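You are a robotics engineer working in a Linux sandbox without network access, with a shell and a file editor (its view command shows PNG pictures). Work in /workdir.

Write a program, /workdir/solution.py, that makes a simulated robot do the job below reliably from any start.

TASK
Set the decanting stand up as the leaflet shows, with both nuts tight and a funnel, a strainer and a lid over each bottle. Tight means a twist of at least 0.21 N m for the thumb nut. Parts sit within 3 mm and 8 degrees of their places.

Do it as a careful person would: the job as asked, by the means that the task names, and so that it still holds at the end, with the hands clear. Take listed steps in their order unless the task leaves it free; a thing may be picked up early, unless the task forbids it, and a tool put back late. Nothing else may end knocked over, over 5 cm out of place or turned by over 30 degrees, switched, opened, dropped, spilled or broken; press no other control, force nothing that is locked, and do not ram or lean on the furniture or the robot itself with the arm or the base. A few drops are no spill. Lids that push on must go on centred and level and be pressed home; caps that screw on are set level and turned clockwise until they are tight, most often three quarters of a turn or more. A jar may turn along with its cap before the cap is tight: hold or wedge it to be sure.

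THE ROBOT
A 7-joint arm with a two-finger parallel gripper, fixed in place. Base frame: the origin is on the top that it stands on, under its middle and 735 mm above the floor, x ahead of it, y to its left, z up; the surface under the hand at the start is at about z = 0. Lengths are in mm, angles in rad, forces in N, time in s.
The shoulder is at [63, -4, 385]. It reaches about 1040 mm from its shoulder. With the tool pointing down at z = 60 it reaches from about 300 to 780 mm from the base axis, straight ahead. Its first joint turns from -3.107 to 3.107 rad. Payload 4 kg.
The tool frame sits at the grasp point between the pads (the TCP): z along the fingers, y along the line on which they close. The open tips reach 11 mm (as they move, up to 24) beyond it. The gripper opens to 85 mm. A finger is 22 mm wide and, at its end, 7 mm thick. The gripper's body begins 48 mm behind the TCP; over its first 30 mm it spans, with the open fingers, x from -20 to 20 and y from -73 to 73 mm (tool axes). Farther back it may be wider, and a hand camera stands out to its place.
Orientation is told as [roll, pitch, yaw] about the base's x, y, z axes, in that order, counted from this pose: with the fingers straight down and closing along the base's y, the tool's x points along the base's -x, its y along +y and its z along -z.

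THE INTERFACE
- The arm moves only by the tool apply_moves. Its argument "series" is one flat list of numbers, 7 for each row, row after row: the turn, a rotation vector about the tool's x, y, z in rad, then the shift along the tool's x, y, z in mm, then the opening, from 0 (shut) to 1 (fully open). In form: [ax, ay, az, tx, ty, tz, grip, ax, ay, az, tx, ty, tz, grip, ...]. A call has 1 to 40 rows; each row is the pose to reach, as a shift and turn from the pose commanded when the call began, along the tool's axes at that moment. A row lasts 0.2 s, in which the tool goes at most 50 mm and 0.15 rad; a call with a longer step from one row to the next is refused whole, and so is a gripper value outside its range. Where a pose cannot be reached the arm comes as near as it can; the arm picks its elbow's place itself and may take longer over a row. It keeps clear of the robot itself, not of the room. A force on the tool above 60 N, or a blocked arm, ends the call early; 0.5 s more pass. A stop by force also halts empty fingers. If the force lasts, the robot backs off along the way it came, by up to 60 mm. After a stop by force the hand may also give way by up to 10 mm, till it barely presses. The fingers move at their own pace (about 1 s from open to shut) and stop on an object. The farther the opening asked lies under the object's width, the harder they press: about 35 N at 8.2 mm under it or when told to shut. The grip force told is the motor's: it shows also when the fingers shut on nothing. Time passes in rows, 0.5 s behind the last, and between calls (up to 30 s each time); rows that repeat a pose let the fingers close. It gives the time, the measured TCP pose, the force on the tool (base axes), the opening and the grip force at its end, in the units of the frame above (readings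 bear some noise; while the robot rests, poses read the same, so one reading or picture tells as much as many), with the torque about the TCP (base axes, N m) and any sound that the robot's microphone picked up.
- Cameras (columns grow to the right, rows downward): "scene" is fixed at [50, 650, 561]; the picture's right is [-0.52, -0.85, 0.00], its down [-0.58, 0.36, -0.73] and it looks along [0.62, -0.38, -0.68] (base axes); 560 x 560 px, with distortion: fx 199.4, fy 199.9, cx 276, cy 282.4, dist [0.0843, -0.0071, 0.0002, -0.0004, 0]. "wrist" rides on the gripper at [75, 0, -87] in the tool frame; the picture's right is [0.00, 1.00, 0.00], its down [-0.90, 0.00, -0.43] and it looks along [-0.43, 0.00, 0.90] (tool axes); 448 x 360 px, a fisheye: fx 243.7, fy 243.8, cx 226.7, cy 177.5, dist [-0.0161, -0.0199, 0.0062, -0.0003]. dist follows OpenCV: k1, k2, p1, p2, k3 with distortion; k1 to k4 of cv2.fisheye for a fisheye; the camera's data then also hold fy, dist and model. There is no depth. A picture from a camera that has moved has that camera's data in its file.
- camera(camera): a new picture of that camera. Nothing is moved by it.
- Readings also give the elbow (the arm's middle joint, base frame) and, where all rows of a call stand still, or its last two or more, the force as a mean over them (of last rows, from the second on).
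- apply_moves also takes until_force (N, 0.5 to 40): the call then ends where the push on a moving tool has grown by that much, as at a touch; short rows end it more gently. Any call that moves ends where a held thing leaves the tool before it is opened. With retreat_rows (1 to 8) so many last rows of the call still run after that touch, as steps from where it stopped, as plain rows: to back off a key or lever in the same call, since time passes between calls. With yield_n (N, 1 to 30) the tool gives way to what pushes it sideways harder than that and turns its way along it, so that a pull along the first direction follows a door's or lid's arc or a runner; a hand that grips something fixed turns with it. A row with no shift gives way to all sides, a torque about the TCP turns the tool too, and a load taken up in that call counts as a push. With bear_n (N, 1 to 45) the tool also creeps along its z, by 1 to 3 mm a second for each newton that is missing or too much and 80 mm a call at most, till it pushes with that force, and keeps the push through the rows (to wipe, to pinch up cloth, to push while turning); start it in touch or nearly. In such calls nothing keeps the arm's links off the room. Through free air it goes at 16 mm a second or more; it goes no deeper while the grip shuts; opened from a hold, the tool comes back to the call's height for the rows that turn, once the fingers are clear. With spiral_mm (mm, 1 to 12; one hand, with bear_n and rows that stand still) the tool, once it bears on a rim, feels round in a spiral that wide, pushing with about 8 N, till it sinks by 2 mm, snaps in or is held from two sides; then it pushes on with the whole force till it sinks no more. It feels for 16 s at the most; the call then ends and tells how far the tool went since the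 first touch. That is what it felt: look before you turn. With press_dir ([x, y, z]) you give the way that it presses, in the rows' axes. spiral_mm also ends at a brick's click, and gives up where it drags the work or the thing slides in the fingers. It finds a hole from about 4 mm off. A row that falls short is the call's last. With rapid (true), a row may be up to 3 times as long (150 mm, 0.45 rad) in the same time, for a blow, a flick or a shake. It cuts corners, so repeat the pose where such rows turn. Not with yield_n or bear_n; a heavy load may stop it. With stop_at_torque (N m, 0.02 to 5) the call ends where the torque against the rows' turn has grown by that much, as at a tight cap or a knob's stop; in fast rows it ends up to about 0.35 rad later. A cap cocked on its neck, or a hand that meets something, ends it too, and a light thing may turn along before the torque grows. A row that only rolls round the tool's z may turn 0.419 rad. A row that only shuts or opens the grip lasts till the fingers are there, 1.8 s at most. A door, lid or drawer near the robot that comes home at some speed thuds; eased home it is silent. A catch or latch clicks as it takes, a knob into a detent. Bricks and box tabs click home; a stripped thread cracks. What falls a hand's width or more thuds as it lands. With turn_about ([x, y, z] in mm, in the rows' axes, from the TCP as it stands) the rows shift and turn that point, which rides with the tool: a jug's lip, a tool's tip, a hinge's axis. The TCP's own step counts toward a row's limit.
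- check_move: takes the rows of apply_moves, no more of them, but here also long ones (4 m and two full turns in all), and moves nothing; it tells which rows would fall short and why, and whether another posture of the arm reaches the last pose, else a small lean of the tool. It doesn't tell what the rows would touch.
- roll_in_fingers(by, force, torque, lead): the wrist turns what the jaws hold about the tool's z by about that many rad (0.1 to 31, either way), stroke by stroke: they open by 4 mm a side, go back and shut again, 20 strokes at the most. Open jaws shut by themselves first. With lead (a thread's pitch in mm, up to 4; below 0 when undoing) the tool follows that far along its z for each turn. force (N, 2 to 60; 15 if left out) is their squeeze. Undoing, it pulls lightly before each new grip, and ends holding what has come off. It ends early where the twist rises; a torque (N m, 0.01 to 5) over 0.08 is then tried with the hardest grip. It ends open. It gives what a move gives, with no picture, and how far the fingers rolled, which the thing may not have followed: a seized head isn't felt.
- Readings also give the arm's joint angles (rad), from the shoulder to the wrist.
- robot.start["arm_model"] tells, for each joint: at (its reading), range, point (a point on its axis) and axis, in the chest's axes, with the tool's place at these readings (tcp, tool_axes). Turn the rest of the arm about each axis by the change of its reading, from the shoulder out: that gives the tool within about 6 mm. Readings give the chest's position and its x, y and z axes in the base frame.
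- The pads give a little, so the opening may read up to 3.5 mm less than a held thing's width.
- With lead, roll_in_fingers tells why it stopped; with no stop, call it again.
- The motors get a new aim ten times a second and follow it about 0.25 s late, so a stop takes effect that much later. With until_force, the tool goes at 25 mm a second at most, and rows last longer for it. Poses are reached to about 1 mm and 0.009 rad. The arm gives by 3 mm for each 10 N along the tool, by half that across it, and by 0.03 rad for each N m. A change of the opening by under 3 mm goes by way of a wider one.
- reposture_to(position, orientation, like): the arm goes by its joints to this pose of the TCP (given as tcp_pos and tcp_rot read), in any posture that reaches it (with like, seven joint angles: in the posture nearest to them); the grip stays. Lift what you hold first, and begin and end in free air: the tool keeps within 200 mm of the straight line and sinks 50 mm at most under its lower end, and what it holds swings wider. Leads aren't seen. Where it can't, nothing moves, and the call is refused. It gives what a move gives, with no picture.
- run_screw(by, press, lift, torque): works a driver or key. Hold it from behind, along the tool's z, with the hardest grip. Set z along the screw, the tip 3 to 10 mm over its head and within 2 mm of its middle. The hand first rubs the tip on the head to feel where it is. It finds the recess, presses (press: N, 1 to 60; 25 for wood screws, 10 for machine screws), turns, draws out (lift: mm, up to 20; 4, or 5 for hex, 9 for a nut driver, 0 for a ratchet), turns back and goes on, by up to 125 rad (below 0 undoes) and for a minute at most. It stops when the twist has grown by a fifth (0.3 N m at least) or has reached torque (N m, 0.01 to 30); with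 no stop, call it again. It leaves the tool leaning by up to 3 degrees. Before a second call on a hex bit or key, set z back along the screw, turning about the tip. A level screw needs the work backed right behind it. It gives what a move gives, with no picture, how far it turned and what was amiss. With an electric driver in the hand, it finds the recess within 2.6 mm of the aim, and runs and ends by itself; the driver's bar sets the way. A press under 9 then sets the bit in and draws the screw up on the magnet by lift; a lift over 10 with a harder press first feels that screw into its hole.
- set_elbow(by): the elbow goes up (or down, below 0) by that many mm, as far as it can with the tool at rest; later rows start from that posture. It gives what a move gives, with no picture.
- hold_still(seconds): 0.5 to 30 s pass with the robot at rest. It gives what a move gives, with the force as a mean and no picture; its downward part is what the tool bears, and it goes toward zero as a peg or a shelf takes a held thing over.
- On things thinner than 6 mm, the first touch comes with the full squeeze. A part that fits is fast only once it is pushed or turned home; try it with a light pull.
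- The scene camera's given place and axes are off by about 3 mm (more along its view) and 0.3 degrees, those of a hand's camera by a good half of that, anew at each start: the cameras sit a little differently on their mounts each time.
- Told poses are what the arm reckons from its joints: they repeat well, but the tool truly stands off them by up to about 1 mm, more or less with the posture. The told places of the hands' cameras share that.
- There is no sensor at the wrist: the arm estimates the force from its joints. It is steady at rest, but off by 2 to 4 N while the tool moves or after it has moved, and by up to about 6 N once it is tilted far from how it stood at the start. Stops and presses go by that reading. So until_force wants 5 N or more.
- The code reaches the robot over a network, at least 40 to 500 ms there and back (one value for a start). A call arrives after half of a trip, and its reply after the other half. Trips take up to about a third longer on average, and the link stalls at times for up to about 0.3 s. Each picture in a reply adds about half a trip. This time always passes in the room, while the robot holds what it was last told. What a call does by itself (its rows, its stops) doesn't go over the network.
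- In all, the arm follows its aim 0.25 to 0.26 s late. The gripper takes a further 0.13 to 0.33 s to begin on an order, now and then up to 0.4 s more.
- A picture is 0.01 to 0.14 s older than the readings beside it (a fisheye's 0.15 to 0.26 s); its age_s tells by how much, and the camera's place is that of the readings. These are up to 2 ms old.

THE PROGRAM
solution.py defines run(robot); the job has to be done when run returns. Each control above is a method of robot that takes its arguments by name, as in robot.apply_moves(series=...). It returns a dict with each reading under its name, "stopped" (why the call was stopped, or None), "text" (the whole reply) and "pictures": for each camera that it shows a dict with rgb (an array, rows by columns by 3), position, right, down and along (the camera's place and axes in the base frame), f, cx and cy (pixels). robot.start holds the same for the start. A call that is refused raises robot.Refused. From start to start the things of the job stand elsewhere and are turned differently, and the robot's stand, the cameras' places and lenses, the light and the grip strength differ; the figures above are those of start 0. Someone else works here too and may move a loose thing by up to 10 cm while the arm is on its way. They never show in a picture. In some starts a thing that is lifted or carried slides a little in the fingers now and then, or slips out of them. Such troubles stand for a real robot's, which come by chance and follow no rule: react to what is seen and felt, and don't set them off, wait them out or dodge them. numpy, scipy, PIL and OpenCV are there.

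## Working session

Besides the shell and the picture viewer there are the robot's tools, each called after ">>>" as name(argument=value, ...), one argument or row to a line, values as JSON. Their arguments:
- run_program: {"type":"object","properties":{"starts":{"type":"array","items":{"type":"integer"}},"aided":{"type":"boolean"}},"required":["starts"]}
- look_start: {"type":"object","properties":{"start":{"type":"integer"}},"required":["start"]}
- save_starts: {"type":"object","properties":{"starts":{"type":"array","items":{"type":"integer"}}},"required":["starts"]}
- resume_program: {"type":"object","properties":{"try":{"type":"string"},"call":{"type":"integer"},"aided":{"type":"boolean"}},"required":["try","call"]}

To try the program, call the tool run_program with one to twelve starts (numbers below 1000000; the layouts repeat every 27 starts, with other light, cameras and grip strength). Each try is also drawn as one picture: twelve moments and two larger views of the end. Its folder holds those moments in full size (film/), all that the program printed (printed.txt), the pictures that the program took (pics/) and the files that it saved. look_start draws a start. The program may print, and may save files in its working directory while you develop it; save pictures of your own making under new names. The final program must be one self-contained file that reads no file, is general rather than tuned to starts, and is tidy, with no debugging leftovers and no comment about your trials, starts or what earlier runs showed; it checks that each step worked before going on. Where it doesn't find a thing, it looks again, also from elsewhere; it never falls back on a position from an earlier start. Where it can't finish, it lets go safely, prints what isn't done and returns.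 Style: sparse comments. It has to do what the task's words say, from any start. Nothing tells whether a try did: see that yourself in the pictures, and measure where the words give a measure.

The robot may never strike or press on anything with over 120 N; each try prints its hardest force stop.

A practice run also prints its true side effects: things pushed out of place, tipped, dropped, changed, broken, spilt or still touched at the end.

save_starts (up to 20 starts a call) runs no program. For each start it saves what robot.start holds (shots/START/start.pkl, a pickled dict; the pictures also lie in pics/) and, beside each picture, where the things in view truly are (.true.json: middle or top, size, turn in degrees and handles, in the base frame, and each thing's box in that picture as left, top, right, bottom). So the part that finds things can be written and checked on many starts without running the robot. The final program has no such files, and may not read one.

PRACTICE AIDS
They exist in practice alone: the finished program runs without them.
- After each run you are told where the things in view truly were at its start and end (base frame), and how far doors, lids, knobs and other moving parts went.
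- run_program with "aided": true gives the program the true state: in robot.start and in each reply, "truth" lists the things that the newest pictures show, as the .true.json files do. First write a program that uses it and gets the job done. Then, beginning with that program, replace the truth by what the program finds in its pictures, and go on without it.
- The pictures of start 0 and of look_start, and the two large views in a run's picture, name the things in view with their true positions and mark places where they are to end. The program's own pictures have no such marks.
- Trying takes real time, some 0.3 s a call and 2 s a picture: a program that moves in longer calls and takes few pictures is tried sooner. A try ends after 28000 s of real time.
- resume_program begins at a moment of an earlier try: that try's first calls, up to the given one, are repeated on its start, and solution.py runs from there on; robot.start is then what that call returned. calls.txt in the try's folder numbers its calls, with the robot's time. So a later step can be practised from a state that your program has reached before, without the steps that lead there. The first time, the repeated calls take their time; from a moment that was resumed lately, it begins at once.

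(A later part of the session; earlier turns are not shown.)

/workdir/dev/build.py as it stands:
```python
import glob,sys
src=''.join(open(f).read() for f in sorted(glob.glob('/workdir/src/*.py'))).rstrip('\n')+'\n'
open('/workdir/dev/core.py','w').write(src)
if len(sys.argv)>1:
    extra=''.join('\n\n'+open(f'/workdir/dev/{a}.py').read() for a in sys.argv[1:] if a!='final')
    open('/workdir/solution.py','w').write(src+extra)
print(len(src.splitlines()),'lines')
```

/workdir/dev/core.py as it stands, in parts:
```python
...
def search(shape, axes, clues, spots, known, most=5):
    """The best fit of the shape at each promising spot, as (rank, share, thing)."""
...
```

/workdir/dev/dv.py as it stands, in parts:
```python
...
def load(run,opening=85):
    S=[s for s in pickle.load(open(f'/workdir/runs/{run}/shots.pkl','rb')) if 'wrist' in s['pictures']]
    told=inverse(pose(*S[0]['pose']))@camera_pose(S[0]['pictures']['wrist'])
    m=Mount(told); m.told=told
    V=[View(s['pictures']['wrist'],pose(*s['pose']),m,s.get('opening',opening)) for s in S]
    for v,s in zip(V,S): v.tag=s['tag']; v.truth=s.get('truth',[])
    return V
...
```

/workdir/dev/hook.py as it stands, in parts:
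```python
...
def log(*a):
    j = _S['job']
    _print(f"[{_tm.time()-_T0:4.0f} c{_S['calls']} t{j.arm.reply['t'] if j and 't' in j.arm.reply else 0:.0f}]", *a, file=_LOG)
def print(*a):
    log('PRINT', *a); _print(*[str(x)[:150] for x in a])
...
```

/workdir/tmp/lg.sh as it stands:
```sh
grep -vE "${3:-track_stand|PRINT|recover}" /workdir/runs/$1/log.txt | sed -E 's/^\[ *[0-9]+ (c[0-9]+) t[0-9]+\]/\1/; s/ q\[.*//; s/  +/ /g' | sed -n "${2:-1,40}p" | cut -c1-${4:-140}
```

```bash
cd /workdir && sh tmp/lg.sh 029_start109 2,22 'PRINT' 220; echo; sh tmp/lg.sh 029_start111 86,118 'PRINT' 170; echo; sh tmp/lg.sh 029_start122 28,42 'PRINT' 170
```

```text
c35 reposture_to None [250.4, 374.1, 385.0] F [-0.7, 1.8, 0.5]
c36 travel short [254.3 333.4 130.5]t35 [226.1 234.4 221.7]t22 167 [1.539, 0.232, 0.227, 2.485, 0.845, 0.424, -2.625]
c41 set_elbow None [330.8, 271.2, 149.7] F [-1.2, 1.1, -0.8]
c44 survey -> None leaflet@[527.8 500.4 46.6]T62 board@[595.1 330.2 24.5] board@[ 82.8 331.5 12.3] nest@[129.7 252. 16. ] lid@[305.9 411. 11. ] lid@[704.8 66.9 11. ] nut@[-89.1 344.6 7. ] nut@[213.7 440.4 10.1]T7 bar@[ 8
c46 set_elbow None [197.2, 191.5, 155.3] F [-0.3, 0.0, 0.1]
c48 set_elbow None [109.6, 274.0, 152.7] F [-1.8, 0.9, 0.5]
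c51 measure nest@[129.7 252. 16. ] [v19 v20] -> True nest@[129.7 252.1 15.6] 0.91
c59 take nest@[129.7 252.1 15.6] [v19 v20] plan3.7 -> None tool [129.8 252. 63. ]t0 o41.5 lean0
c60 check_move would fall short: row 4 (row 4: joint 4 at its end (1 is at the shoulder); short by 11.0 mm and 0.017 rad; another posture of the arm reaches the last pose)
c61 check_move would fall short: row 5, 6 (row 5: joint 4 at its end (1 is at the shoulder); short by 12.0 mm and 0.297 rad; another posture of the arm reaches the last pose)
c61 install nest SETBACK the nest cannot be set down as it is held
c62 weigh_up v22 -> None [-0.5 0.1 30.9]t0 0.83 [-0.5 0.1 0. ]
c63 DROP nest 18 33 [353.8 145.2 160.9]
c65 travel short [580.4 20.2 60.9]t0 [403.8 127.3 161.1]t0 233 [0.482, 0.538, 0.176, 2.107, -0.185, 0.51, 0.258]
c65 set_aside SETBACK slipped (forced)
c65 lose nest@[-0.5 0.1 22.9] [403.8 127.3 161.1] -> None 
c67 recover -> None 
c71 lose funnel@[336.3 174.8 31. ] -> None 
c75 measure nest@[351.1 106.9 7.9] [v25 v26] -> True nest@[351.4 106.4 7.6] 0.80
c83 take nest@[351.4 106.4 7.6] [v25 v26] plan3.6 -> None tool [355.4 110.7 55.5]t24 o42.7 lean24
c86 weigh_up v28 -> None [ 6. 0. 31.1]t24 0.79 [-0.9 0. 0.3]

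c271 check_move would fall short: row 1, 2, 3, 4, 5 (row 1: joint 4 at its end (1 is at the shoulder); short by 13.0 mm and 0.105 rad; another posture of the arm reaches 
c272 check_move would fall short: row 1, 2, 3 (row 1: joint 4 at its end (1 is at the shoulder); short by 20.0 mm and 0.122 rad; another posture of the arm reaches the la
c273 check_move would fall short: row 1, 2, 3 (row 1: joint 4 at its end (1 is at the shoulder); short by 20.0 mm and 0.122 rad; another posture of the arm reaches the la
c274 check_move would fall short: row 1, 2, 3, 4 (row 1: joint 4 at its end (1 is at the shoulder); short by 16.0 mm and 0.105 rad; another posture of the arm reaches the
c275 check_move would fall short: row 1, 2, 3, 4 (row 1: joint 4 at its end (1 is at the shoulder); short by 38.0 mm and 0.052 rad; another posture of the arm reaches the
c275 install nut SETBACK the nut cannot be set down as it is held
c276 weigh_up v78 -> None [ 1.9 -0.1 27.4]t11 0.66 [-0.3 -0.1 0.1]
c277 DROP nut 3 17 [326.8 -73. 152.1]
c279 travel short [ 523. -281.9 57.2]t11 [ 387.4 -128.1 151.3]t10 232 [-0.775, 0.66, -0.44, 2.014, 0.251, 0.667, -0.885]
c279 set_aside SETBACK slipped (forced)
c279 lose nut@[ 0.5 -0.1 20.5] [ 387.4 -128.1 151.3] -> None 
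c281 recover -> None 
c289 measure nut@[292. -44.1 7. ] [v81 v82] -> True nut@[292.2 -44.7 6.9] 0.77
c297 take nut@[292.2 -44.7 6.9] [v81 v82] plan2.2 -> None tool [292.8 -48.2 51.9]t11 o29.6 lean11
c298 check_move would fall short: row 1, 2, 3 (row 1: joint 4 at its end (1 is at the shoulder); short by 33.0 mm and 0.07 rad; another posture of the arm reaches the las
c299 check_move would fall short: row 1, 2, 3 (row 1: joint 4 at its end (1 is at the shoulder); short by 34.0 mm and 0.035 rad; another posture of the arm reaches the la
c300 check_move would fall short: row 1, 2, 3 (row 1: joint 4 at its end (1 is at the shoulder); short by 38.0 mm and 0.0 rad; another posture of the arm reaches the last
c301 check_move would fall short: row 1, 2, 3, 4 (row 1: joint 4 at its end (1 is at the shoulder); short by 39.0 mm and 0.017 rad; another posture of the arm reaches the
c302 check_move would fall short: row 1, 2, 3 (row 1: joint 4 at its end (1 is at the shoulder); short by 31.0 mm and 0.105 rad; another posture of the arm reaches the la
c303 check_move would fall short: row 1, 2 (row 1: joint 4 at its end (1 is at the shoulder); short by 30.0 mm and 0.14 rad; another posture of the arm reaches the last p
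c304 check_move would fall short: row 1, 2, 3, 4 (row 1: joint 4 at its end (1 is at the shoulder); short by 20.0 mm and 0.14 rad; another posture of the arm reaches the 
c305 check_move would fall short: row 1, 2, 3, 4, 5 (row 1: joint 4 at its end (1 is at the shoulder); short by 16.0 mm and 0.122 rad; another posture of the arm reaches 
c306 check_move would fall short: row 1, 2, 3, 4, 5 (row 1: joint 4 at its end (1 is at the shoulder); short by 16.0 mm and 0.122 rad; another posture of the arm reaches 
c307 check_move would fall short: row 1, 2, 3 (row 1: joint 4 at its end (1 is at the shoulder); short by 24.0 mm and 0.157 rad; another posture of the arm reaches the la
c308 check_move would fall short: row 1, 2, 3, 4 (row 1: joint 4 at its end (1 is at the shoulder); short by 18.0 mm and 0.122 rad; another posture of the arm reaches the
c309 check_move would fall short: row 1, 2, 3, 4 (row 1: joint 4 at its end (1 is at the shoulder); short by 41.0 mm and 0.07 rad; another posture of the arm reaches the 
c309 install nut SETBACK the nut cannot be set down as it is held
c310 weigh_up v84 -> None [ 1.6 0. 27.5]t11 0.68 [-0.2 0. 0.1]
c313 set_elbow None [524.0, -281.5, 57.6] F [-0.4, -0.5, -1.3]
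c314 weigh_up v85 -> None [ 1.6 -0. 27.5]t11 0.74 [-0.2 -0. 0.1]
c319 set_aside -> None 
c322 recover -> None 
c326 measure nut@[ 520. -280. 7.] [v86 v87] -> True nut@[ 520.2 -280.4 7.1] 0.71

c103 lose bottle@[-0.1 0. 19.4] [361.5 297.6 227.3] -> None 
c105 recover -> None 
c113 measure bottle@[382.4 176.4 14. ]T90 [v36 v37] -> True bottle@[386.7 176.5 14.4]T92 0.57
c122 take bottle@[386.7 176.5 14.4]T92 [v36 v37] plan3.9 -> None tool [383.8 158.7 53.8]t46 o28.0 lean45
c123 check_move would fall short: row 9, 10, 11, 12 (row 9: joint 5, 7 at its end (1 is at the shoulder); short by 8.0 mm and 1.763 rad; another posture of the arm reache
c124 check_move would fall short: row 9, 10, 11, 12, 13, 14, 15, 16, 17 (row 9: joint 5, 7 at its end (1 is at the shoulder); short by 6.0 mm and 2.025 rad; another postu
c125 check_move would fall short: row 9, 10, 11, 12, 13, 14, 15, 16, 17 (row 9: joint 5, 7 at its end (1 is at the shoulder); short by 6.0 mm and 1.92 rad; another postur
c126 check_move would fall short: row 9, 10, 11, 12, 13 (row 9: joint 5, 7 at its end (1 is at the shoulder); short by 3.0 mm and 1.187 rad; another posture of the arm re
c126 install bottle SETBACK the bottle cannot be set down as it is held
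c127 weigh_up v39 -> None [29.1 -0.4 52.3]t45 0.45 [-0.9 -0.4 0.3]
c128 check_move would fall short: row 12, 13, 14, 15, 16, 17, 18, 19, 20 (row 12: joint 5, 7 at its end (1 is at the shoulder); short by 4.0 mm and 1.484 rad; another pos
c129 check_move would fall short: row 12, 13, 14, 15, 16, 17, 18, 19 (row 12: joint 5, 7 at its end (1 is at the shoulder); short by 3.0 mm and 1.274 rad; another posture
c130 check_move would fall short: row 12, 13, 14, 15, 16, 17, 18, 19 (row 12: joint 5, 7 at its end (1 is at the shoulder); short by 3.0 mm and 1.379 rad; another posture
c133 set_elbow None [472.2, -14.3, 87.9] F [-0.2, 1.0, 1.1]
c134 weigh_up v40 -> None [29.3 -0.4 52.5]t41 0.56 SLID
```

```bash
cd /workdir && diff <(cat tmp/src_025/g_arm.py tmp/src_025/f_room.py tmp/src_025/b_shapes.py) <(cat src/g_arm.py src/f_room.py src/b_shapes.py); grep -c "cannot be set down" runs/02[0-4]*/log.txt | grep -v ":0"
```

```text
69c69
<         for level, bulge in itertools.product(np.arange(min(start[2], end[2]), 500, 20), (0, 80)):
---
>         for level, bulge in itertools.product(np.arange(min(start[2], end[2]), 500, 20), (0, 80, -120)):
74c74
<                 best = faults, over, bulge
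---
>                 best = faults, over, bulge, gaps[0].min()
77c77,79
<         _, over, bulge = best
---
>         _, over, bulge, gap = best
>         if gap < -500 < self.clearance(self.tool[None], heights)[0][0, 0]:
>             raise Setback('the way is too near the wall')
114c116
<             self.read(self.robot.set_elbow(by=float(sag)))
---
>             self.read(self.robot.set_elbow(by=float(min(sag, 400))))
365d366
<         self.sure = .42 if self.round or name == 'base' else .55  # share of its outline that proves it is there
442a444
>         self.sure = .42 if shape.round or shape is BASE else .55  # share of its outline that proves it is there
466c468
<     rest = [((-58, -19, -120), (-28, 19, -80)), ((38, -16, -140), (104, 16, -80)), ((36, -48, -200), (90, 48, -138))]
---
>     rest = [((-58, -19, -120), (-28, 19, -80)), ((36, -19, -140), (104, 19, -79)), ((36, -48, -200), (90, 48, -138))]
runs/020_start10/log.txt:2
runs/020_start5/log.txt:2
runs/022_start76/log.txt:4
runs/024_start84/log.txt:5
runs/024_start93/log.txt:2
```

```bash
cd /workdir && sh tmp/lg.sh 029_start119 112,130 'PRINT' 170; echo; sh tmp/lg.sh 029_start120 76,108 'PRINT' 150; echo;  sh tmp/lg.sh 029_start125 160,180 'PRINT' 150
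```

```text
c403 check_move would fall short: row 11, 12, 13, 14, 15, 16 (row 11: joint 7 at its end (1 is at the shoulder); short by 4.0 mm and 1.169 rad; another posture of the arm
c404 check_move would fall short: row 11, 12, 13, 14, 15, 16 (row 11: joint 6, 7 at its end (1 is at the shoulder); short by 4.0 mm and 1.117 rad; another posture of the 
c404 set_aside SETBACK the nut cannot be set down as it is held
c404 install nut SETBACK the nut cannot be set down as it is held
c405 weigh_up v129 -> None [-2.1 0.3 15.1]t45 0.51 [ 0. 0.3 -0.1]
c406 check_move would fall short: row 11, 12, 13, 14, 15, 16 (row 11: joint 7 at its end (1 is at the shoulder); short by 4.0 mm and 1.169 rad; another posture of the arm
c407 check_move would fall short: row 11, 12, 13, 14, 15, 16 (row 11: joint 6, 7 at its end (1 is at the shoulder); short by 4.0 mm and 1.117 rad; another posture of the 
c407 set_aside SETBACK the nut cannot be set down as it is held
c407 lose nut@[-7.1 0.3 20. ] [558.6 285.4 59.6] -> None 
c410 recover -> None 
c418 measure nut@[551.7 292.1 15.1]T179 [v132 v133] -> True nut@[551.7 292.6 15.4]T177 0.63
c421 set_elbow None [541.9, 227.4, 52.3] F [0.8, 0.3, -2.8]
c427 take nut@[551.7 292.6 15.4]T177 [v132 v133] plan17.5 -> None tool [549.1 276.4 54.3]t67 o28.1 lean112
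c428 weigh_up v135 -> None [ 1.7 0.9 18.2]t68 0.45 [2. 0.9 0.3]
c431 set_elbow None [594.5, 111.2, 62.3] F [0.4, -3.6, -0.7]
c432 weigh_up v136 -> None [-1.4 0.2 21.4]t63 0.58 SLID
c437 set_aside -> None 
c441 measure nut@[600. 100. 14.9]T90 [v137 v138] -> True nut@[603.6 102. 14.5]T90 0.70
c449 take nut@[603.6 102. 14.5]T90 [v137 v138] plan4.4 -> None tool [606.5 87. 52.5]t45 o28.1 lean45

c252 DROP nut 10 12 [262.2 321.8 187.8]
c254 install nut SETBACK slipped (forced)
c254 lose nut@[ 0. 0. 18.6] [293.8 299.8 192.8] -> None 
c256 recover -> None 
c264 measure nut@[231.8 337.8 15.2]T178 [v73 v74] -> True nut@[231.8 337.6 15.4]T179 0.62
c272 take nut@[231.8 337.6 15.4]T179 [v73 v74] plan18.8 -> None tool [223.5 342.4 58.7]t44 o30.0 lean135
c273 weigh_up v76 -> None [ 0.9 0.7 14.8]t45 0.52 [-0.5 0.7 -0. ]
c274 check_move would fall short: row 11, 12, 13, 14, 15, 16, 17 (row 11: joint 6, 7 at its end (1 is at the shoulder); short by 4.0 mm and 0.506 rad;
c275 check_move would fall short: row 10, 11, 12, 13, 14, 15, 16, 17 (row 10: joint 6, 7 at its end (1 is at the shoulder); short by 4.0 mm and 0.541 
c275 set_aside SETBACK the nut cannot be set down as it is held
c275 install nut SETBACK the nut cannot be set down as it is held
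c276 weigh_up v77 -> None [ 1. 0.8 14.9]t45 0.51 [-0.4 0.8 0. ]
c277 check_move would fall short: row 11, 12, 13, 14, 15, 16, 17 (row 11: joint 6, 7 at its end (1 is at the shoulder); short by 4.0 mm and 0.506 rad;
c278 check_move would fall short: row 10, 11, 12, 13, 14, 15, 16, 17 (row 10: joint 6, 7 at its end (1 is at the shoulder); short by 4.0 mm and 0.541 
c278 set_aside SETBACK the nut cannot be set down as it is held
c278 lose nut@[ 5.9 0.8 19.8] [223.5 342.4 58.7] -> None 
c281 recover -> None 
c289 measure nut@[231.3 339.5 14.7] [v80 v81] -> True nut@[231.9 339.5 15. ]T180 0.65
c297 take nut@[231.9 339.5 15. ]T180 [v80 v81] plan18.8 -> None tool [224.2 344. 60.3]t43 o29.6 lean135
c298 weigh_up v83 -> None [ 1.9 0.4 15.6]t45 0.53 [-0.4 0.4 0. ]
c299 check_move would fall short: row 11, 12, 13, 14, 15, 16, 17 (row 11: joint 6, 7 at its end (1 is at the shoulder); short by 4.0 mm and 0.506 rad;
c300 check_move would fall short: row 11, 12, 13, 14, 15, 16, 17, 18 (row 11: joint 6, 7 at its end (1 is at the shoulder); short by 5.0 mm and 0.489 
c300 set_aside SETBACK the nut cannot be set down as it is held
c300 install nut SETBACK the nut cannot be set down as it is held
c301 weigh_up v84 -> None [ 1.8 0.4 15.6]t45 0.53 [-0.4 0.4 0. ]
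c302 check_move would fall short: row 11, 12, 13, 14, 15, 16, 17 (row 11: joint 6, 7 at its end (1 is at the shoulder); short by 4.0 mm and 0.506 rad;
c303 check_move would fall short: row 11, 12, 13, 14, 15, 16, 17, 18 (row 11: joint 6, 7 at its end (1 is at the shoulder); short by 5.0 mm and 0.489 
c303 set_aside SETBACK the nut cannot be set down as it is held
c303 lose nut@[ 6.8 0.4 20.6] [224.2 344. 60.3] -> None 
c306 recover -> None 
c314 measure nut@[230.8 340. 14.7] [v87 v88] -> True nut@[231.4 339.2 15.1]T179 0.63
c322 take nut@[231.4 339.2 15.1]T179 [v87 v88] plan18.8 -> None tool [224.2 343.5 58.4]t44 o27.8 lean135
c323 weigh_up v90 -> None [ 1.2 0.8 14.2]t45 0.54 [-0.5 0.8 0. ]

c515 check_move would fall short: row 9 (row 9: joint 7 at its end (1 is at the shoulder); short by 12.0 mm and 0.192 rad; another posture of the arm 
c516 check_move would fall short: row 9, 10, 11, 12, 13, 14, 15 (row 9: joint 7 at its end (1 is at the shoulder); short by 13.0 mm and 0.175 rad; ano
c517 check_move would fall short: row 9, 10, 11, 12, 13, 14, 15 (row 9: joint 7 at its end (1 is at the shoulder); short by 11.0 mm and 0.157 rad; ano
c518 check_move would fall short: row 8, 9, 10, 11, 12, 13, 14 (row 8: joint 6, 7 at its end (1 is at the shoulder); short by 4.0 mm and 0.07 rad; ano
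c518 set_aside SETBACK the strainer cannot be set down as it is held
c518 install strainer SETBACK the strainer cannot be set down as it is held
c519 weigh_up v126 -> None [18.1 -0.2 41.3]t51 0.63 [-0.1 -0.2 0.1]
c520 check_move would fall short: row 9, 10 (row 9: joint 7 at its end (1 is at the shoulder); short by 12.0 mm and 0.192 rad; another posture of the 
c521 check_move would fall short: row 9, 10, 11, 12, 13, 14, 15 (row 9: joint 7 at its end (1 is at the shoulder); short by 13.0 mm and 0.175 rad; ano
c522 check_move would fall short: row 9, 10, 11, 12, 13, 14, 15 (row 9: joint 7 at its end (1 is at the shoulder); short by 11.0 mm and 0.157 rad; ano
c523 check_move would fall short: row 8, 9, 10, 11, 12, 13, 14 (row 8: joint 6, 7 at its end (1 is at the shoulder); short by 4.0 mm and 0.07 rad; ano
c523 set_aside SETBACK the strainer cannot be set down as it is held
c523 lose strainer@[ 6.9 0. 32.1] [667.5 275.7 63.6] -> None 
c526 recover -> None 
c528 set_elbow None [682.1, 183.1, 209.2] F [0.6, 0.0, 0.3]
c531 set_elbow None [608.2, 348.0, 208.5] F [0.7, -0.1, -0.2]
c534 set_elbow None [601.5, 300.4, 142.8] F [1.1, 0.9, -0.7]
c537 measure strainer@[662.2 261.7 22.7] [v129 v130] -> True strainer@[662.3 261.7 22.8] 0.65
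c545 take strainer@[662.3 261.7 22.8] [v129 v130] plan0.3 -> None tool [662.5 262.4 78.4]t0 o36.0 lean0
c548 weigh_up v132 -> None [-0.7 -0.1 44.8]t0 0.72 [-0. -0.1 0.2]
c548 track_stand [v132] -> 0.74 [431. 221.4 -0.4] 49.6
```

```bash
cd /workdir && for r in 020_start10 020_start5 022_start76 024_start84 024_start93; do echo == $r; grep -B4 "SETBACK.*cannot be set down" runs/$r/log.txt | grep -v PRINT | sed -E 's/^\[ *[0-9]+ (c[0-9]+) t[0-9]+\]/\1/; s/ q\[.*//; s/  +/ /g' | cut -c1-150 | head -12; done
```

```text
== 020_start10
c404 weigh_up v104 -> None [ 4.5 -0.1 39.6]t11 0.54 [ 0.2 -0.1 0.2]
c409 set_aside -> None 
c413 measure strainer@[ 440. -280. 14.5] [v105 v106] -> True strainer@[ 440.6 -279.4 14.6] 0.58
c421 take strainer@[ 440.6 -279.4 14.6] [v105 v106] [[[377.2 -1.3 126. ]t0 0]] -> True tool [ 440.1 -280.1 68.8]t0 o36.3 lean0
c421 install strainer SETBACK the strainer cannot be set down as it is held
== 020_start5
c90 track_stand [v29] 3 -> 0.22 [275.6 314.1 -0. ] 4.3
c90 track_stand [v29] 3 -> 0.33 [226. 394.3 -0. ] 4.6
c90 track_stand [v29] 3 -> 0.45 [346.4 410.3 0. ] -82.1
c90 find_stand [v29] -> True 
c90 install bottle SETBACK the bottle cannot be set down as it is held
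== 022_start76
c399 check_move would fall short: row 11, 12, 13, 14, 15, 16, 17, 18, 19, 20, 21, 22, 23 (row 11: the arm would meet the robot's body; short by 6.0 mm
c400 check_move would fall short: row 11, 12, 13, 14, 15, 16, 17, 18 (row 11: joint 5, 7 at its end (1 is at the shoulder); short by 5.0 mm and 1.379 
c401 check_move would fall short: row 11, 12, 13, 14, 15, 16, 17, 18, 19, 20, 21, 22, 23 (row 11: the arm would meet the robot's body; short by 6.0 mm
c402 check_move would fall short: row 11, 12, 13, 14, 15, 16, 17, 18, 19, 20, 21, 22, 23 (row 11: the arm would meet the robot's body; short by 8.0 mm
c402 set_aside SETBACK the nut cannot be set down as it is held
c402 install nut SETBACK the nut cannot be set down as it is held
--
c404 check_move would fall short: row 11, 12, 13, 14, 15, 16, 17, 18, 19, 20, 21, 22, 23 (row 11: the arm would meet the robot's body; short by 6.0 mm
c405 check_move would fall short: row 11, 12, 13, 14, 15, 16, 17, 18 (row 11: joint 5, 7 at its end (1 is at the shoulder); short by 4.0 mm and 1.379 
c406 check_move would fall short: row 11, 12, 13, 14, 15, 16, 17, 18, 19, 20, 21, 22, 23 (row 11: the arm would meet the robot's body; short by 6.0 mm
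c407 check_move would fall short: row 11, 12, 13, 14, 15, 16, 17, 18, 19, 20, 21, 22, 23 (row 11: the arm would meet the robot's body; short by 8.0 mm
c407 set_aside SETBACK the nut cannot be set down as it is held
== 024_start84
c491 weigh_up v131 -> None [-0. -0.2 21.2]t90 0.48 [ 0.5 -0.2 0.1]
c492 check_move would fall short: row 12 (row 12: joint 2, 4 at its end (1 is at the shoulder); short by 18.0 mm and 3.421 rad; another posture of the
c493 check_move would fall short: row 12 (row 12: joint 4 at its end (1 is at the shoulder); short by 16.0 mm and 3.543 rad; another posture of the ar
c494 check_move would fall short: row 12 (row 12: joint 2, 4 at its end (1 is at the shoulder); short by 15.0 mm and 3.421 rad; another posture of the
c494 set_aside SETBACK the nut cannot be set down as it is held
c494 install nut SETBACK the nut cannot be set down as it is held
--
c495 weigh_up v132 -> None [ 0.1 -0.2 21.2]t90 0.49 [ 0.6 -0.2 0.1]
c496 check_move would fall short: row 12 (row 12: joint 2, 4 at its end (1 is at the shoulder); short by 17.0 mm and 3.438 rad; another posture of the
c497 check_move would fall short: row 12 (row 12: joint 4 at its end (1 is at the shoulder); short by 16.0 mm and 3.543 rad; another posture of the ar
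c498 check_move would fall short: row 12 (row 12: joint 2, 4 at its end (1 is at the shoulder); short by 15.0 mm and 3.421 rad; another posture of the
c498 set_aside SETBACK the nut cannot be set down as it is held
== 024_start93
c135 set_aside -> None 
c139 measure bottle@[600. -20. 14.]T90 [v42 v43] -> True bottle@[601.2 -16.8 13.9]T89 0.47
c147 take bottle@[601.2 -16.8 13.9]T89 [v42 v43] plan3.5 -> None tool [600.8 -26.6 50.7]t44 o27.3 lean45
c148 check_move would fall short: row 10, 11, 12, 13 (row 10: joint 7 at its end (1 is at the shoulder); short by 4.0 mm and 0.559 rad; another postur
c148 install bottle SETBACK the bottle cannot be set down as it is held
```

```bash
cd /workdir && cat > tmp/q1.py <<'E'
import re,glob,numpy as np
rows=[]
for f in glob.glob('runs/02*/log.txt'):
    for l in open(f):
        m=re.search(r' take .*tool \[([^\]]*)\]t(\d+) .* q\[([^\]]*)\]',l)
        if m: rows.append([int(m[2])]+[float(x) for x in m[3].split(',')])
r=np.array(rows); np.set_printoptions(precision=1,suppress=True,linewidth=200)
print(len(r),(r[:,0]>25).sum())
t=r[r[:,0]>25]
H,_,_=np.histogram2d(abs(t[:,5]),t[:,6],[[0,.4,.8,1.2,1.6,2,2.4,2.8,3.2],[-2.2,-1,-.5,0,.5,1,2.2]])
print(H.astype(int)); print(np.histogram(abs(t[:,3]),[0,.2,.4,.6,.8,1,1.3,3])[0])
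E
python3 tmp/q1.py; python3 - <<'E'
import pickle
s=pickle.load(open('/workdir/shots/0/start.pkl','rb')) if __import__('os').path.exists('/workdir/shots/0/start.pkl') else None
import glob
if s is None: s=pickle.load(open(glob.glob('/workdir/shots/*/start.pkl')[0],'rb'))
print(s['arm_model'])
E
cat dev/mkresume.py
```

```text
876 78
[[ 3  3  2  8  5  9]
 [ 0  0  0  1 14  9]
 [ 0  3  1  3  2  3]
 [ 0  2  0  0  0  3]
 [ 0  0  0  1  0  3]
 [ 0  2  0  0  0  1]
 [ 0  0  0  0  0  0]
 [ 0  0  0  0  0  0]]
[31 29  9  5  4  0  0]
{'at': [0.62553, 0.37106, -0.17087, 1.67761, 0.06859, 1.09694, 2.3246], 'range': [[-3.05433, 3.05433], [-2.19911, 2.19911], [-3.05433, 3.05433], [0.03491, 2.53073], [-3.05433, 3.05433], [-2.04204, 2.04204], [-3.05433, 3.05433]], 'point': [[60.0, 0.0, -128.3], [63.1, -4.4, 0.0], [128.7, 35.1, 196.1], [186.1, 84.3, 392.5], [308.7, 224.1, 298.2], [373.2, 293.0, 250.0], [373.2, 293.4, 82.5]], 'axis': [[0.0, 0.0, 1.0], [-0.5855, 0.8107, 0.0], [-0.294, -0.2123, -0.9319], [-0.7055, 0.7061, 0.0617], [-0.6099, -0.6491, 0.4547], [-0.7285, 0.685, 0.0007], [-0.0008, -0.0018, 1.0]], 'slides': [False, False, False, False, False, False, False], 'tcp': [373.3, 293.7, -59.5], 'tool_axes': [[-1.0, 0.0008, -0.0008], [0.0008, 1.0, 0.0018], [0.0008, 0.0018, -1.0]]}
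"""mkresume RUN VIEW PARTS: solution.py that goes on from just before that view"""
import sys,pickle,base64,glob,subprocess
run,n,parts=sys.argv[1:4]
e=pickle.load(open(glob.glob(f'/workdir/runs/{run}*')[0]+f'/v/{n}.pkl','rb'))
st=dict(bench=e['bench'].tolist(),mount=e['mount'].tolist(),things=[(a,T.tolist(),h,None if o is None else o.tolist()) for a,T,h,o in e['things']])
subprocess.run(['python3','/workdir/dev/build.py','hook','resume'])
open('/workdir/solution.py','a').write(f"_PARTS = {parts}\n_STATE = {base64.b64encode(pickle.dumps(st))!r}\n")
print('call',e['call'])
```

```bash
cd /workdir && grep -n "too near" runs/029_start122/log.txt | head -3 | cut -c1-100; n=$(grep -n "too near" runs/029_start122/log.txt | head -1 | cut -d: -f1); sed -n "$((n-6)),$((n+14))p" runs/029_start122/log.txt | sed -E 's/^\[ *[0-9]+ (c[0-9]+) t[0-9]+\]/\1/; s/ q\[.*//; s/  +/ /g' | cut -c1-150; cat tmp/p1.py; cat src/e_scene.py
```

```text
140:[1205 c388 t705] install nut SETBACK the way is too near the wall
141:[1205 c388 t705] PRINT Setback: the way is too near the wall
144:[1221 c395 t714] install nut SETBACK the way is too near the wall
c375 track_stand [v101] -> 0.75 [392. 295.9 -0.3] -2.5
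c377 feel_in [310.5 299.9 156.8]t0 8 3 -> True nut 0.4 err [ 0.1 -0.4 -0.4]
c384 track_stand [v102 v103] -> 0.77 [391.8 296.4 -0.3] -2.6
c384 at_home nut@[310. 300.3 138. ] [v102 v103] -> True nut@[310.3 300.4 138. ] 0.68[0.3 0.1 0.2] 0.70[0.4 0.2 1.3]
c384 install nut -> None 
c388 measure nut@[ 14.2 397.5 13. ]T47 [v104 v105] -> True nut@[ 14.9 397.1 12.2]T46 0.85
c388 install nut SETBACK the way is too near the wall
c388 PRINT Setback: the way is too near the wall
c391 recover -> None 
c395 measure nut@[ 14.9 397.1 12.2]T46 [v106 v107] -> True nut@[ 15. 397.1 12.2]T47 0.84
c395 install nut SETBACK the way is too near the wall
c395 PRINT Setback: the way is too near the wall
c398 recover -> None 
c402 measure nut@[ 15. 397.1 12.2]T47 [v108 v109] -> True nut@[ 15. 397. 12.2]T46 0.84
c402 install nut SETBACK the way is too near the wall
c402 PRINT Setback: the way is too near the wall
c405 recover -> None 
c409 measure nut@[ 15. 397. 12.2]T46 [v110 v111] -> True nut@[ 15. 397.1 12. ]T46 0.83
c409 install nut SETBACK the way is too near the wall
c409 PRINT Setback: the way is too near the wall
c412 recover -> None 
import sys; sys.path.insert(0,'/workdir/dev')
from dv import *
sys.argv=['','x','1','1']; sys.path.insert(0,'/workdir/tmp'); import mc
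for run,n,sh,at in [('025_start112',54,BOTTLE,(399,257)),('025_start124',80,BOTTLE,(525,236)),('025_start117',140,NUT,(160,276)),('025_start118',118,NUT,(450,370))]:
    v,S=shot(run,n,0); part=min(S.loose(sh),key=lambda t:norm(t.centre[:2]-at)); t=time.time()
    P=list(itertools.islice(pushes(part,S),3)); print(run,part.centre,[(s[:3,3],s[:3,2],d) for s,d in P],round(time.time()-t,1))
    mc.J.scene=S; t=time.time(); p=mc.shift(S,part); print('   shift',p and (p.cost,p.grip.width,p.grip.T[:3,3]),round(time.time()-t,1))

# ---------------------------------------------------------------- what is where

def overlap(one, other):
    """Whether two things would fill much of the same room."""
    one, other = sorted((one, other), key=lambda thing: thing.shape.radius)
    points = moved(inverse(other.T) @ one.T, one.shape.skin[::9])
    inside = [((points > solid.skin.min(0)) & (points < solid.skin.max(0))).all(1) for solid in other.shape.solids]
    return np.any(inside, 0).mean() > .2


class Scene:
    def __init__(self):
        self.things = [Thing(PEDESTAL, pose())]
        self.bench = None
        self.lost, self.confirmed, self.ruled_out, self.doubts = [], [], [], []

    def all(self, *shapes):
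        return [thing for thing in self.things if thing.shape in shapes]

    def loose(self, *shapes):
        return [thing for thing in self.all(*shapes) if thing.home is None and not thing.held]

    def stand(self):
        return self.all(BASE) + [thing for thing in self.things if thing.home is not None]

    def missing(self):
        wanted = [TUBE_BOARD, PEG_BOARD, BASE, *STEPS]
        for thing in self.things:
            if thing.shape in wanted:
                wanted.remove(thing.shape)
        return wanted

    def lose(self, thing, place=None):
        self.things.remove(thing)
        self.lost.append((thing, (thing.centre if place is None else place) * [1, 1, 0]))
        self.ruled_out += [thing] * (not thing.held)

    def on_bench(self, places):
        x, y, _ = np.moveaxis(moved(inverse(self.bench), places), -1, 0)
        behind_leaflet = (abs(x) < 210) & (y > 0)
        under_robot = (places[..., 0] < 115) & (abs(places[..., 1]) < 210)
        return (x > -560) & (x < 610) & (y > -540) & (y < 195) & ~behind_leaflet & ~under_robot

    def find_leaflet(self, views):
        """Sets the bench frame: on the table under the leaflet's lower edge, y toward the wall."""
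        clues = [Clues(view, self.things) for view in views]
        places = grid(np.arange(-400, 1000., 5), np.arange(-600, 900., 5), [0]).reshape(280, 300, 3)
        spots = likely_spots(LEAFLET, clues, places, norm(places) > 300)
        found = search(LEAFLET, stances(LEAFLET, 0), clues, spots, [])
        _, share, sheet = max(found, key=lambda f: f[1], default=(0, 0, None))
        if share > .4:
            self.things.append(sheet)
            self.bench = pose(sheet.T[:3, 3] * [1, 1, 0], turn(Z * yaw_of(sheet.T)))
        return self.bench is not None

    def candidates(self, views, shapes, around=None, reach=0, upright=False, perched=False, effort=1):
        """Fits of the shapes on the table and the boards or, if perched, on top of other things."""
        low, high = ((-700, -800), (1100, 900)) if around is None else (around[:2] - reach, around[:2] + reach)
        axes = [np.arange(a, b, 5.) for a, b in zip(low, high)]
        places = grid(*axes, [0]).reshape(*map(len, axes), 3)
        allowed = self.on_bench(places)
        if perched and shapes:
            heights = Heights(self)
            places[..., 2] = heights.levels[1][heights.index(places)]
            allowed &= places[..., 2] > BOARD_TOP + 3
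        if not (shapes and allowed.any()):
            return []
        box = np.ix_(*(np.arange(used.min(), used.max() + 1) for used in np.nonzero(allowed)))
        clues, found = [Clues(view, self.things) for view in views], []
        for shape in shapes:
            if perched:
                alike = [thing for thing in self.things if thing.shape.round and thing.shape.colour == shape.colour]
                clues = [Clues(view, alike + self.all(LEAFLET)) for view in views]
            spots = likely_spots(shape, clues, places[box], allowed[box], effort)
            axes = stances(shape, yaw_of(self.bench), leaning=effort > 1)[:1 if upright else None]
            found += search(shape, axes, clues, spots, self.things, 4 + effort)
        return found

    def clashes(self, thing):
        return any(overlap(thing, other) for other in self.things if other.shape is not LEAFLET and not other.held
                   and (other.shape.colour == 'wood') == (thing.shape.colour == 'wood'))

    def adopt(self, found, least):
        for _, share, thing in sorted(found, key=lambda f: -f[1]):
            refuted = any(other.shape is thing.shape and norm(other.centre - thing.centre) < 30 for other in self.ruled_out)
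            if share > max(least, .56 * refuted) and thing.shape in self.missing() and self.on_bench(thing.centre):
                if not self.clashes(thing):
                    self.things.append(thing)

    def find(self, views, shapes=None, least=.45, **where):
        """Looks for those of the shapes that are missing, on the whole bench or around a point."""
        shapes = [shape for shape in dict.fromkeys(self.missing()) if shapes is None or shape in shapes]
        self.adopt(self.candidates(views, shapes, **where), least)

    def calibrate(self, views):
        """Measures the camera's place by the open pads, and its aim by the things that stand level at known heights."""
        unmasked = [copy.copy(view) for view in views[-6:]]
        for view in unmasked:
            view.free = np.ones_like(view.free)
        pads = Thing(OPEN_PADS, pose(), held=True)
        fit([([pads], play(1e-3, 1e-3, 1e-6, 1e-6))], unmasked, (), (10, 6, 3, 2), play(2, 2, 3e-4, 3e-4))
        level = [thing for thing in self.all(TUBE_BOARD, BASE, *STEPS) if set_down(thing, self.things)]
        fit([([thing], play(3, .1, .001, .03)) for thing in level], views, self.things, (5, 3, 2), play(.02, .02, .004, .004))

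    def survey(self, views):
        self.find(views, (TUBE_BOARD, PEG_BOARD), least=.35)
        self.find(views, (BAR, NEST, LID, NUT), least=.35)
        self.calibrate(views)
        self.find(views, (SLEEVE, FUNNEL, BOTTLE, STRAINER), least=.55, upright=True)
        self.find(views, (BASE,))
        self.find(views, least=.5)
        self.find(views, least=.42, effort=6)
        self.calibrate(views)

    def trial(self, thing, views, spread, reaches):
        """Fits a copy of a thing. Returns the share of its outline that is borne out, the points tried and the copy."""
        twin, others = copy.copy(thing), [other for other in self.things if other is not thing]
        fit([([twin], spread)], views, others, reaches)
        share, tried = support(twin, views, others)
        return share * min(1, colour_share(twin, views) / .2), tried, twin

    def review(self, views, place):
        """Forgets the loose things near a place that are not where they were, and looks for what is missing."""
        for thing in self.loose(*STEPS):
            if norm((thing.centre - place)[:2]) < 170:
                share, tried, _ = self.trial(thing, views, play(2, 1, .03, .03), (4, 2))
                if share < .25 and tried > 50:
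                    self.lose(thing)
        self.find(views, around=place, reach=200)

    def measure(self, part, views):
        """Finds a loose part anew in close views. Returns whether it is still there."""
        self.things.remove(part)
        clues = [Clues(view, self.things) for view in views]
        axes = stances(part.shape, yaw_of(part.T), leaning=True)
        found = search(part.shape, axes, clues, [part.centre * [1, 1, 0]], self.things)
        found.append(best_fit(part.shape, [part.T], views, self.things))
        if not part.shape.round:
            found.append(polish(Thing(part.shape, found[0][2].T @ pose(axes=turn(.03 * Y))), views, self.things))
        _, share, best = max(found, key=lambda f: f[0])
        if part.shape is NUT and abs(best.axis[2]) > .98:
            _, share, best = polish(Thing(NUT, right_way_up(best, views, self.things)), views, self.things)
        self.things.append(part)
        if share < part.sure:
            best.sure = share - .08
            self.doubts += [best] * bool(share > .28)
            self.lose(part)
            return False
        part.T = best.T
        self.confirmed.append(part)
        return True

    def fall_back(self, shape):
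        """Takes the best of the finds that close views did not quite bear out."""
        doubts = [doubt for doubt in self.doubts if doubt.shape is shape and not self.clashes(doubt)]
        if doubts and shape in self.missing():
            self.things.append(max(doubts, key=lambda doubt: doubt.sure))
            self.doubts.remove(self.things[-1])

    def track_stand(self, views, spread=2, doubted=None):
        """Fits the base with all that is on it. Returns how well the views bear that out, but for a doubted part."""
        stand = self.stand()
        fit([(stand, play(spread, .02, 1e-4, spread / 100))], views, self.things, (2 + 2 * spread, 3, 2))
        shares, tried = np.array([support(thing, views, self.things) for thing in stand if thing is not doubted]).T
        return shares @ tried / (tried.sum() + 1)

    def find_stand(self, views):
        """Looks for the stand near where it was. Returns whether it was found."""
        stand = self.stand()
        base, others = stand[0], [thing for thing in self.things if thing not in stand]

        def move_to(T):
            change = pose([*T[:2, 3], 0], turn(Z * yaw_of(T))) @ inverse(base.T)
            for thing in stand:
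                thing.T = change @ thing.T

        clues, spots = [Clues(view, others) for view in views], base.T[:3, 3] + grid((-70, 0, 70), (-70, 0, 70), [0])
        trials = [(0, base.T)]
        for T in [base.T] + [found[2].T for found in search(BASE, stances(BASE, yaw_of(base.T)), clues, spots, others)]:
            move_to(T)
            trials.append((self.track_stand(views, 3), base.T))
        share, T = max(trials, key=lambda trial: trial[0])
        move_to(T if share > .52 else trials[0][1])
        return share > .52

    def at_home(self, part, views):
        """Whether the views show a fitted part at its home, and not much better a little way off. Updates its pose."""
        home = self.stand()[0].T @ part.home
        share, _, near = self.trial(part, views, play(1.5, .3, .005, .01), (3, 2))
        better, _, free = self.trial(part, views, play(3, 3, .05, .03), (6, 3, 2))
        share, found = (better, free) if better > share + .06 else (share, near)
        lifted = (moved(inverse(home) @ found.T, part.shape.skin) - part.shape.skin)[:, 2]
        beside = norm(moved(inverse(home), found.centre)[:2])
        good = share > part.sure and beside < 4 and abs(lifted).max() < (3.5 if part.shape.round else 2.3)
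        part.T = pose([*found.centre[:2], part.home[2, 3]], turn(Z * yaw_of(found.T))) if good else found.T
        return good
```

```bash
cd /workdir && sh tmp/lg.sh 029_start108 2,75 'PRINT|set_elbow|track_stand|recover' 135
```

```text
c35 lose bottle@[100.3 236.8 15.4]T95 -> None 
c35 measure bottle@[100.3 236.8 15.4]T95 [v15 v16] -> False bottle@[100.3 236.8 15.4]T95 0.30
c39 lose funnel@[171.2 258.6 18.1]T63 -> None 
c39 measure funnel@[171.2 258.6 18.1]T63 [v17 v18] -> False funnel@[171.2 258.6 18.1]T63 0.15
c43 lose bottle@[118.7 297.5 23.8]T75 -> None 
c43 measure bottle@[118.7 297.5 23.8]T75 [v19 v20] -> False bottle@[118.7 297.5 23.8]T75 0.27
c47 lose bottle@[130.4 209.6 25. ]T87 -> None 
c47 measure bottle@[130.4 209.6 25. ]T87 [v21 v22] -> False bottle@[130.4 209.6 25. ]T87 0.27
c51 lose strainer@[525. -59.8 20.5]T4 -> None 
c51 measure strainer@[525. -59.8 20.5]T4 [v23 v24] -> False strainer@[525. -59.8 20.5]T4 0.41
c56 lose funnel@[305.5 278.2 20.8]T86 -> None 
c56 measure funnel@[305.5 278.2 20.8]T86 [v25 v26] -> False funnel@[305.5 278.2 20.8]T86 0.13
c60 lose strainer@[599.4 -13.7 14.4] -> None 
c60 measure strainer@[599.4 -13.7 14.4] [v27 v28] -> False strainer@[599.4 -13.7 14.4] 0.29
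c64 lose strainer@[331.6 276.6 18.9]T87 -> None 
c64 measure strainer@[331.6 276.6 18.9]T87 [v29 v30] -> False strainer@[331.6 276.6 18.9]T87 0.33
c96 survey [v0 v1 v2..] -> None leaflet@[570. 128. 42.2]T61 bar@[225.8 244.6 14.9]T2 sleeve@[332.7 249. 57.7] sleeve@[290.6 290.8 57. ]
c100 lose strainer@[ 580.3 -115. 22.1]T8 -> None 
c100 measure strainer@[ 580.3 -115. 22.1]T8 [v47 v48] -> False strainer@[ 580.3 -115. 22.1]T8 0.38
c104 lose strainer@[663. -77.1 14.5] -> None 
c104 measure strainer@[663. -77.1 14.5] [v49 v50] -> False strainer@[663. -77.1 14.5] 0.34
c108 lose bottle@[523.5 -61.1 40. ] -> None 
c108 measure bottle@[523.5 -61.1 40. ] [v51 v52] -> False bottle@[523.5 -61.1 40. ] 0.24
c117 survey -> None leaflet@[570. 128. 42.2]T61 bar@[225.8 244.6 14.9]T2 sleeve@[332.7 249. 57.7] sleeve@[290.6 290.8 57. ] nest@[199. 
c121 measure nest@[199. 156.8 16.8]T2 [v57 v58] -> True nest@[198.9 157. 15.8]T1 0.86
c129 take nest@[198.9 157. 15.8]T1 [v57 v58] plan4.3 -> None tool [202.3 160.3 64.5]t16 o42.5 lean17
c130 DROP nest 15 21 [318.2 98.1 192.4]
c132 travel short [424.5 108.4 198.8]t17 [385.1 105.3 196.8]t17 40 [0.197, 0.599, -0.307, 1.89, 0.318, 0.986, 0.108]
c132 install nest SETBACK slipped (forced)
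c132 lose nest@[ 2.1 0. 24.3] [385.1 105.3 196.8] -> None 
c142 measure nest@[287.3 80.8 12.7]T4 [v62 v63] -> True nest@[287.4 80.5 12.7]T5 0.86
c143 check_move would fall short: row 9 (row 9: joint 4 at its end (1 is at the shoulder); short by 6.0 mm and 1.972 rad; another postu
c151 take nest@[287.4 80.5 12.7]T5 [v62 v63] plan6.9 -> None tool [288.8 79. 59.6]t5 o41.6 lean0
c152 check_move would fall short: row 3, 4, 5 (row 3: joint 4 at its end (1 is at the shoulder); short by 45.0 mm and 0.017 rad; anothe
c153 check_move would fall short: row 3, 4, 5, 6, 7 (row 3: joint 4 at its end (1 is at the shoulder); short by 27.0 mm and 0.244 rad; 
c153 install nest SETBACK the nest cannot be set down as it is held
c154 weigh_up v65 -> None [-0.6 0. 30.5]t0 0.80 [-1. 0. 0.]
c157 apply_moves stopped in row 2: the force on the tool passed its limit at 63 N (the [542.4, -80.6, 76.1] F [-3.1, -1.0, 5.4]
c160 apply_moves stopped in row 2: the force on the tool passed its limit at 64 N (the [542.2, -81.1, 75.9] F [-1.3, -0.3, 5.7]
c162 reposture_to None [474.3, -68.6, 385.5] F [0.6, -1.2, 0.7]
c164 apply_moves stopped in row 2: the force on the tool passed its limit at 63 N (the [542.8, -81.3, 75.6] F [-1.8, 1.0, 5.0]
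c164 travel short [540.4 -80.1 60.5]t0 [542.8 -81.3 75.6]t1 15 [-0.185, 0.878, -0.016, 1.716, 0.005, 0.539, 0.01]
c164 set_aside SETBACK the hand could not get there (stopped in row 2: the force on the tool passed its limit at 63 N (the readings are
c164 lose nest@[-0.5 0. 22.5] [542.8 -81.3 75.6] -> None 
c175 measure nut@[ 91.3 281.8 7.9]T5 [v68 v69] -> True nut@[ 95.3 280.6 15.5]T5 0.79
c204 lose nest@[888.2 41.4 26.6]T43 -> None 
c204 measure nest@[888.2 41.4 26.6]T43 [v82 v83] -> False nest@[888.2 41.4 26.6]T43 0.17
c212 lose nest@[ 692.5 -192. 37.1]T84 -> None 
c212 measure nest@[ 692.5 -192. 37.1]T84 [v86 v87] -> False nest@[ 692.5 -192. 37.1]T84 0.22
c220 lose nest@[532.7 -96. 11.7]T7 -> None 
c220 measure nest@[532.7 -96. 11.7]T7 [v90 v91] -> False nest@[532.7 -96. 11.7]T7 0.19
c224 lose nest@[ 483.8 -182.1 26.5]T93 -> None 
c224 measure nest@[ 483.8 -182.1 26.5]T93 [v92 v93] -> False nest@[ 483.8 -182.1 26.5]T93 0.22
c228 lose nest@[683.4 70.9 32.1]T43 -> None 
c228 measure nest@[683.4 70.9 32.1]T43 [v94 v95] -> False nest@[683.4 70.9 32.1]T43 0.11
c232 lose nest@[ 567.9 -217. 8.2] -> None 
c232 measure nest@[ 567.9 -217. 8.2] [v96 v97] -> False nest@[ 567.9 -217. 8.2] 0.23
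c236 lose nest@[ 684.9 -100.2 7.9] -> None 
c236 measure nest@[ 684.9 -100.2 7.9] [v98 v99] -> False nest@[ 684.9 -100.2 7.9] 0.27
c240 lose nest@[636.6 -14.7 31.4]T89 -> None 
c240 measure nest@[636.6 -14.7 31.4]T89 [v100 v101] -> False nest@[636.6 -14.7 31.4]T89 0.15
c308 measure nest@[ 542.9 -100.1 11.1]T176 [v134 v135] -> True nest@[542.3 -99.8 12.4]T175 0.39
c317 take nest@[542.3 -99.8 12.4]T175 [v134 v135] plan16.3 SETBACK the fingers did not get round the nest
c317 install nest SETBACK the fingers did not get round the nest
c324 measure nest@[542.4 -99.7 12.2]T175 [v137 v138] -> True nest@[547.6 -78.5 8.2] 0.32
c329 take nest@[547.6 -78.5 8.2] [v137 v138] plan3.1 SETBACK the nest is not where it was
c329 install nest SETBACK the nest is not where it was
c336 measure nest@[547.6 -78.5 8.2] [v140 v141] -> True nest@[545.7 -83.1 10.5]T174 0.44
c347 lose nest@[545.3 -82.9 9.4]T175 -> None 
c347 take nest@[545.7 -83.1 10.5]T174 [v140 v141] plan17.9 SETBACK the nest was not gripped as planned
c347 install nest SETBACK the nest was not gripped as planned
c390 measure nest@[567.1 -61.7 28.9]T93 [v161 v162] -> True nest@[560.4 -63.4 28.2]T95 0.64
c394 measure nest@[560.4 -63.4 28.2]T95 [v163 v164] -> True nest@[561.3 -63.2 27.4]T93 0.67
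c398 take nest@[561.3 -63.2 27.4]T93 [v163 v164] plan15.2 SETBACK the nest is not where it was
```

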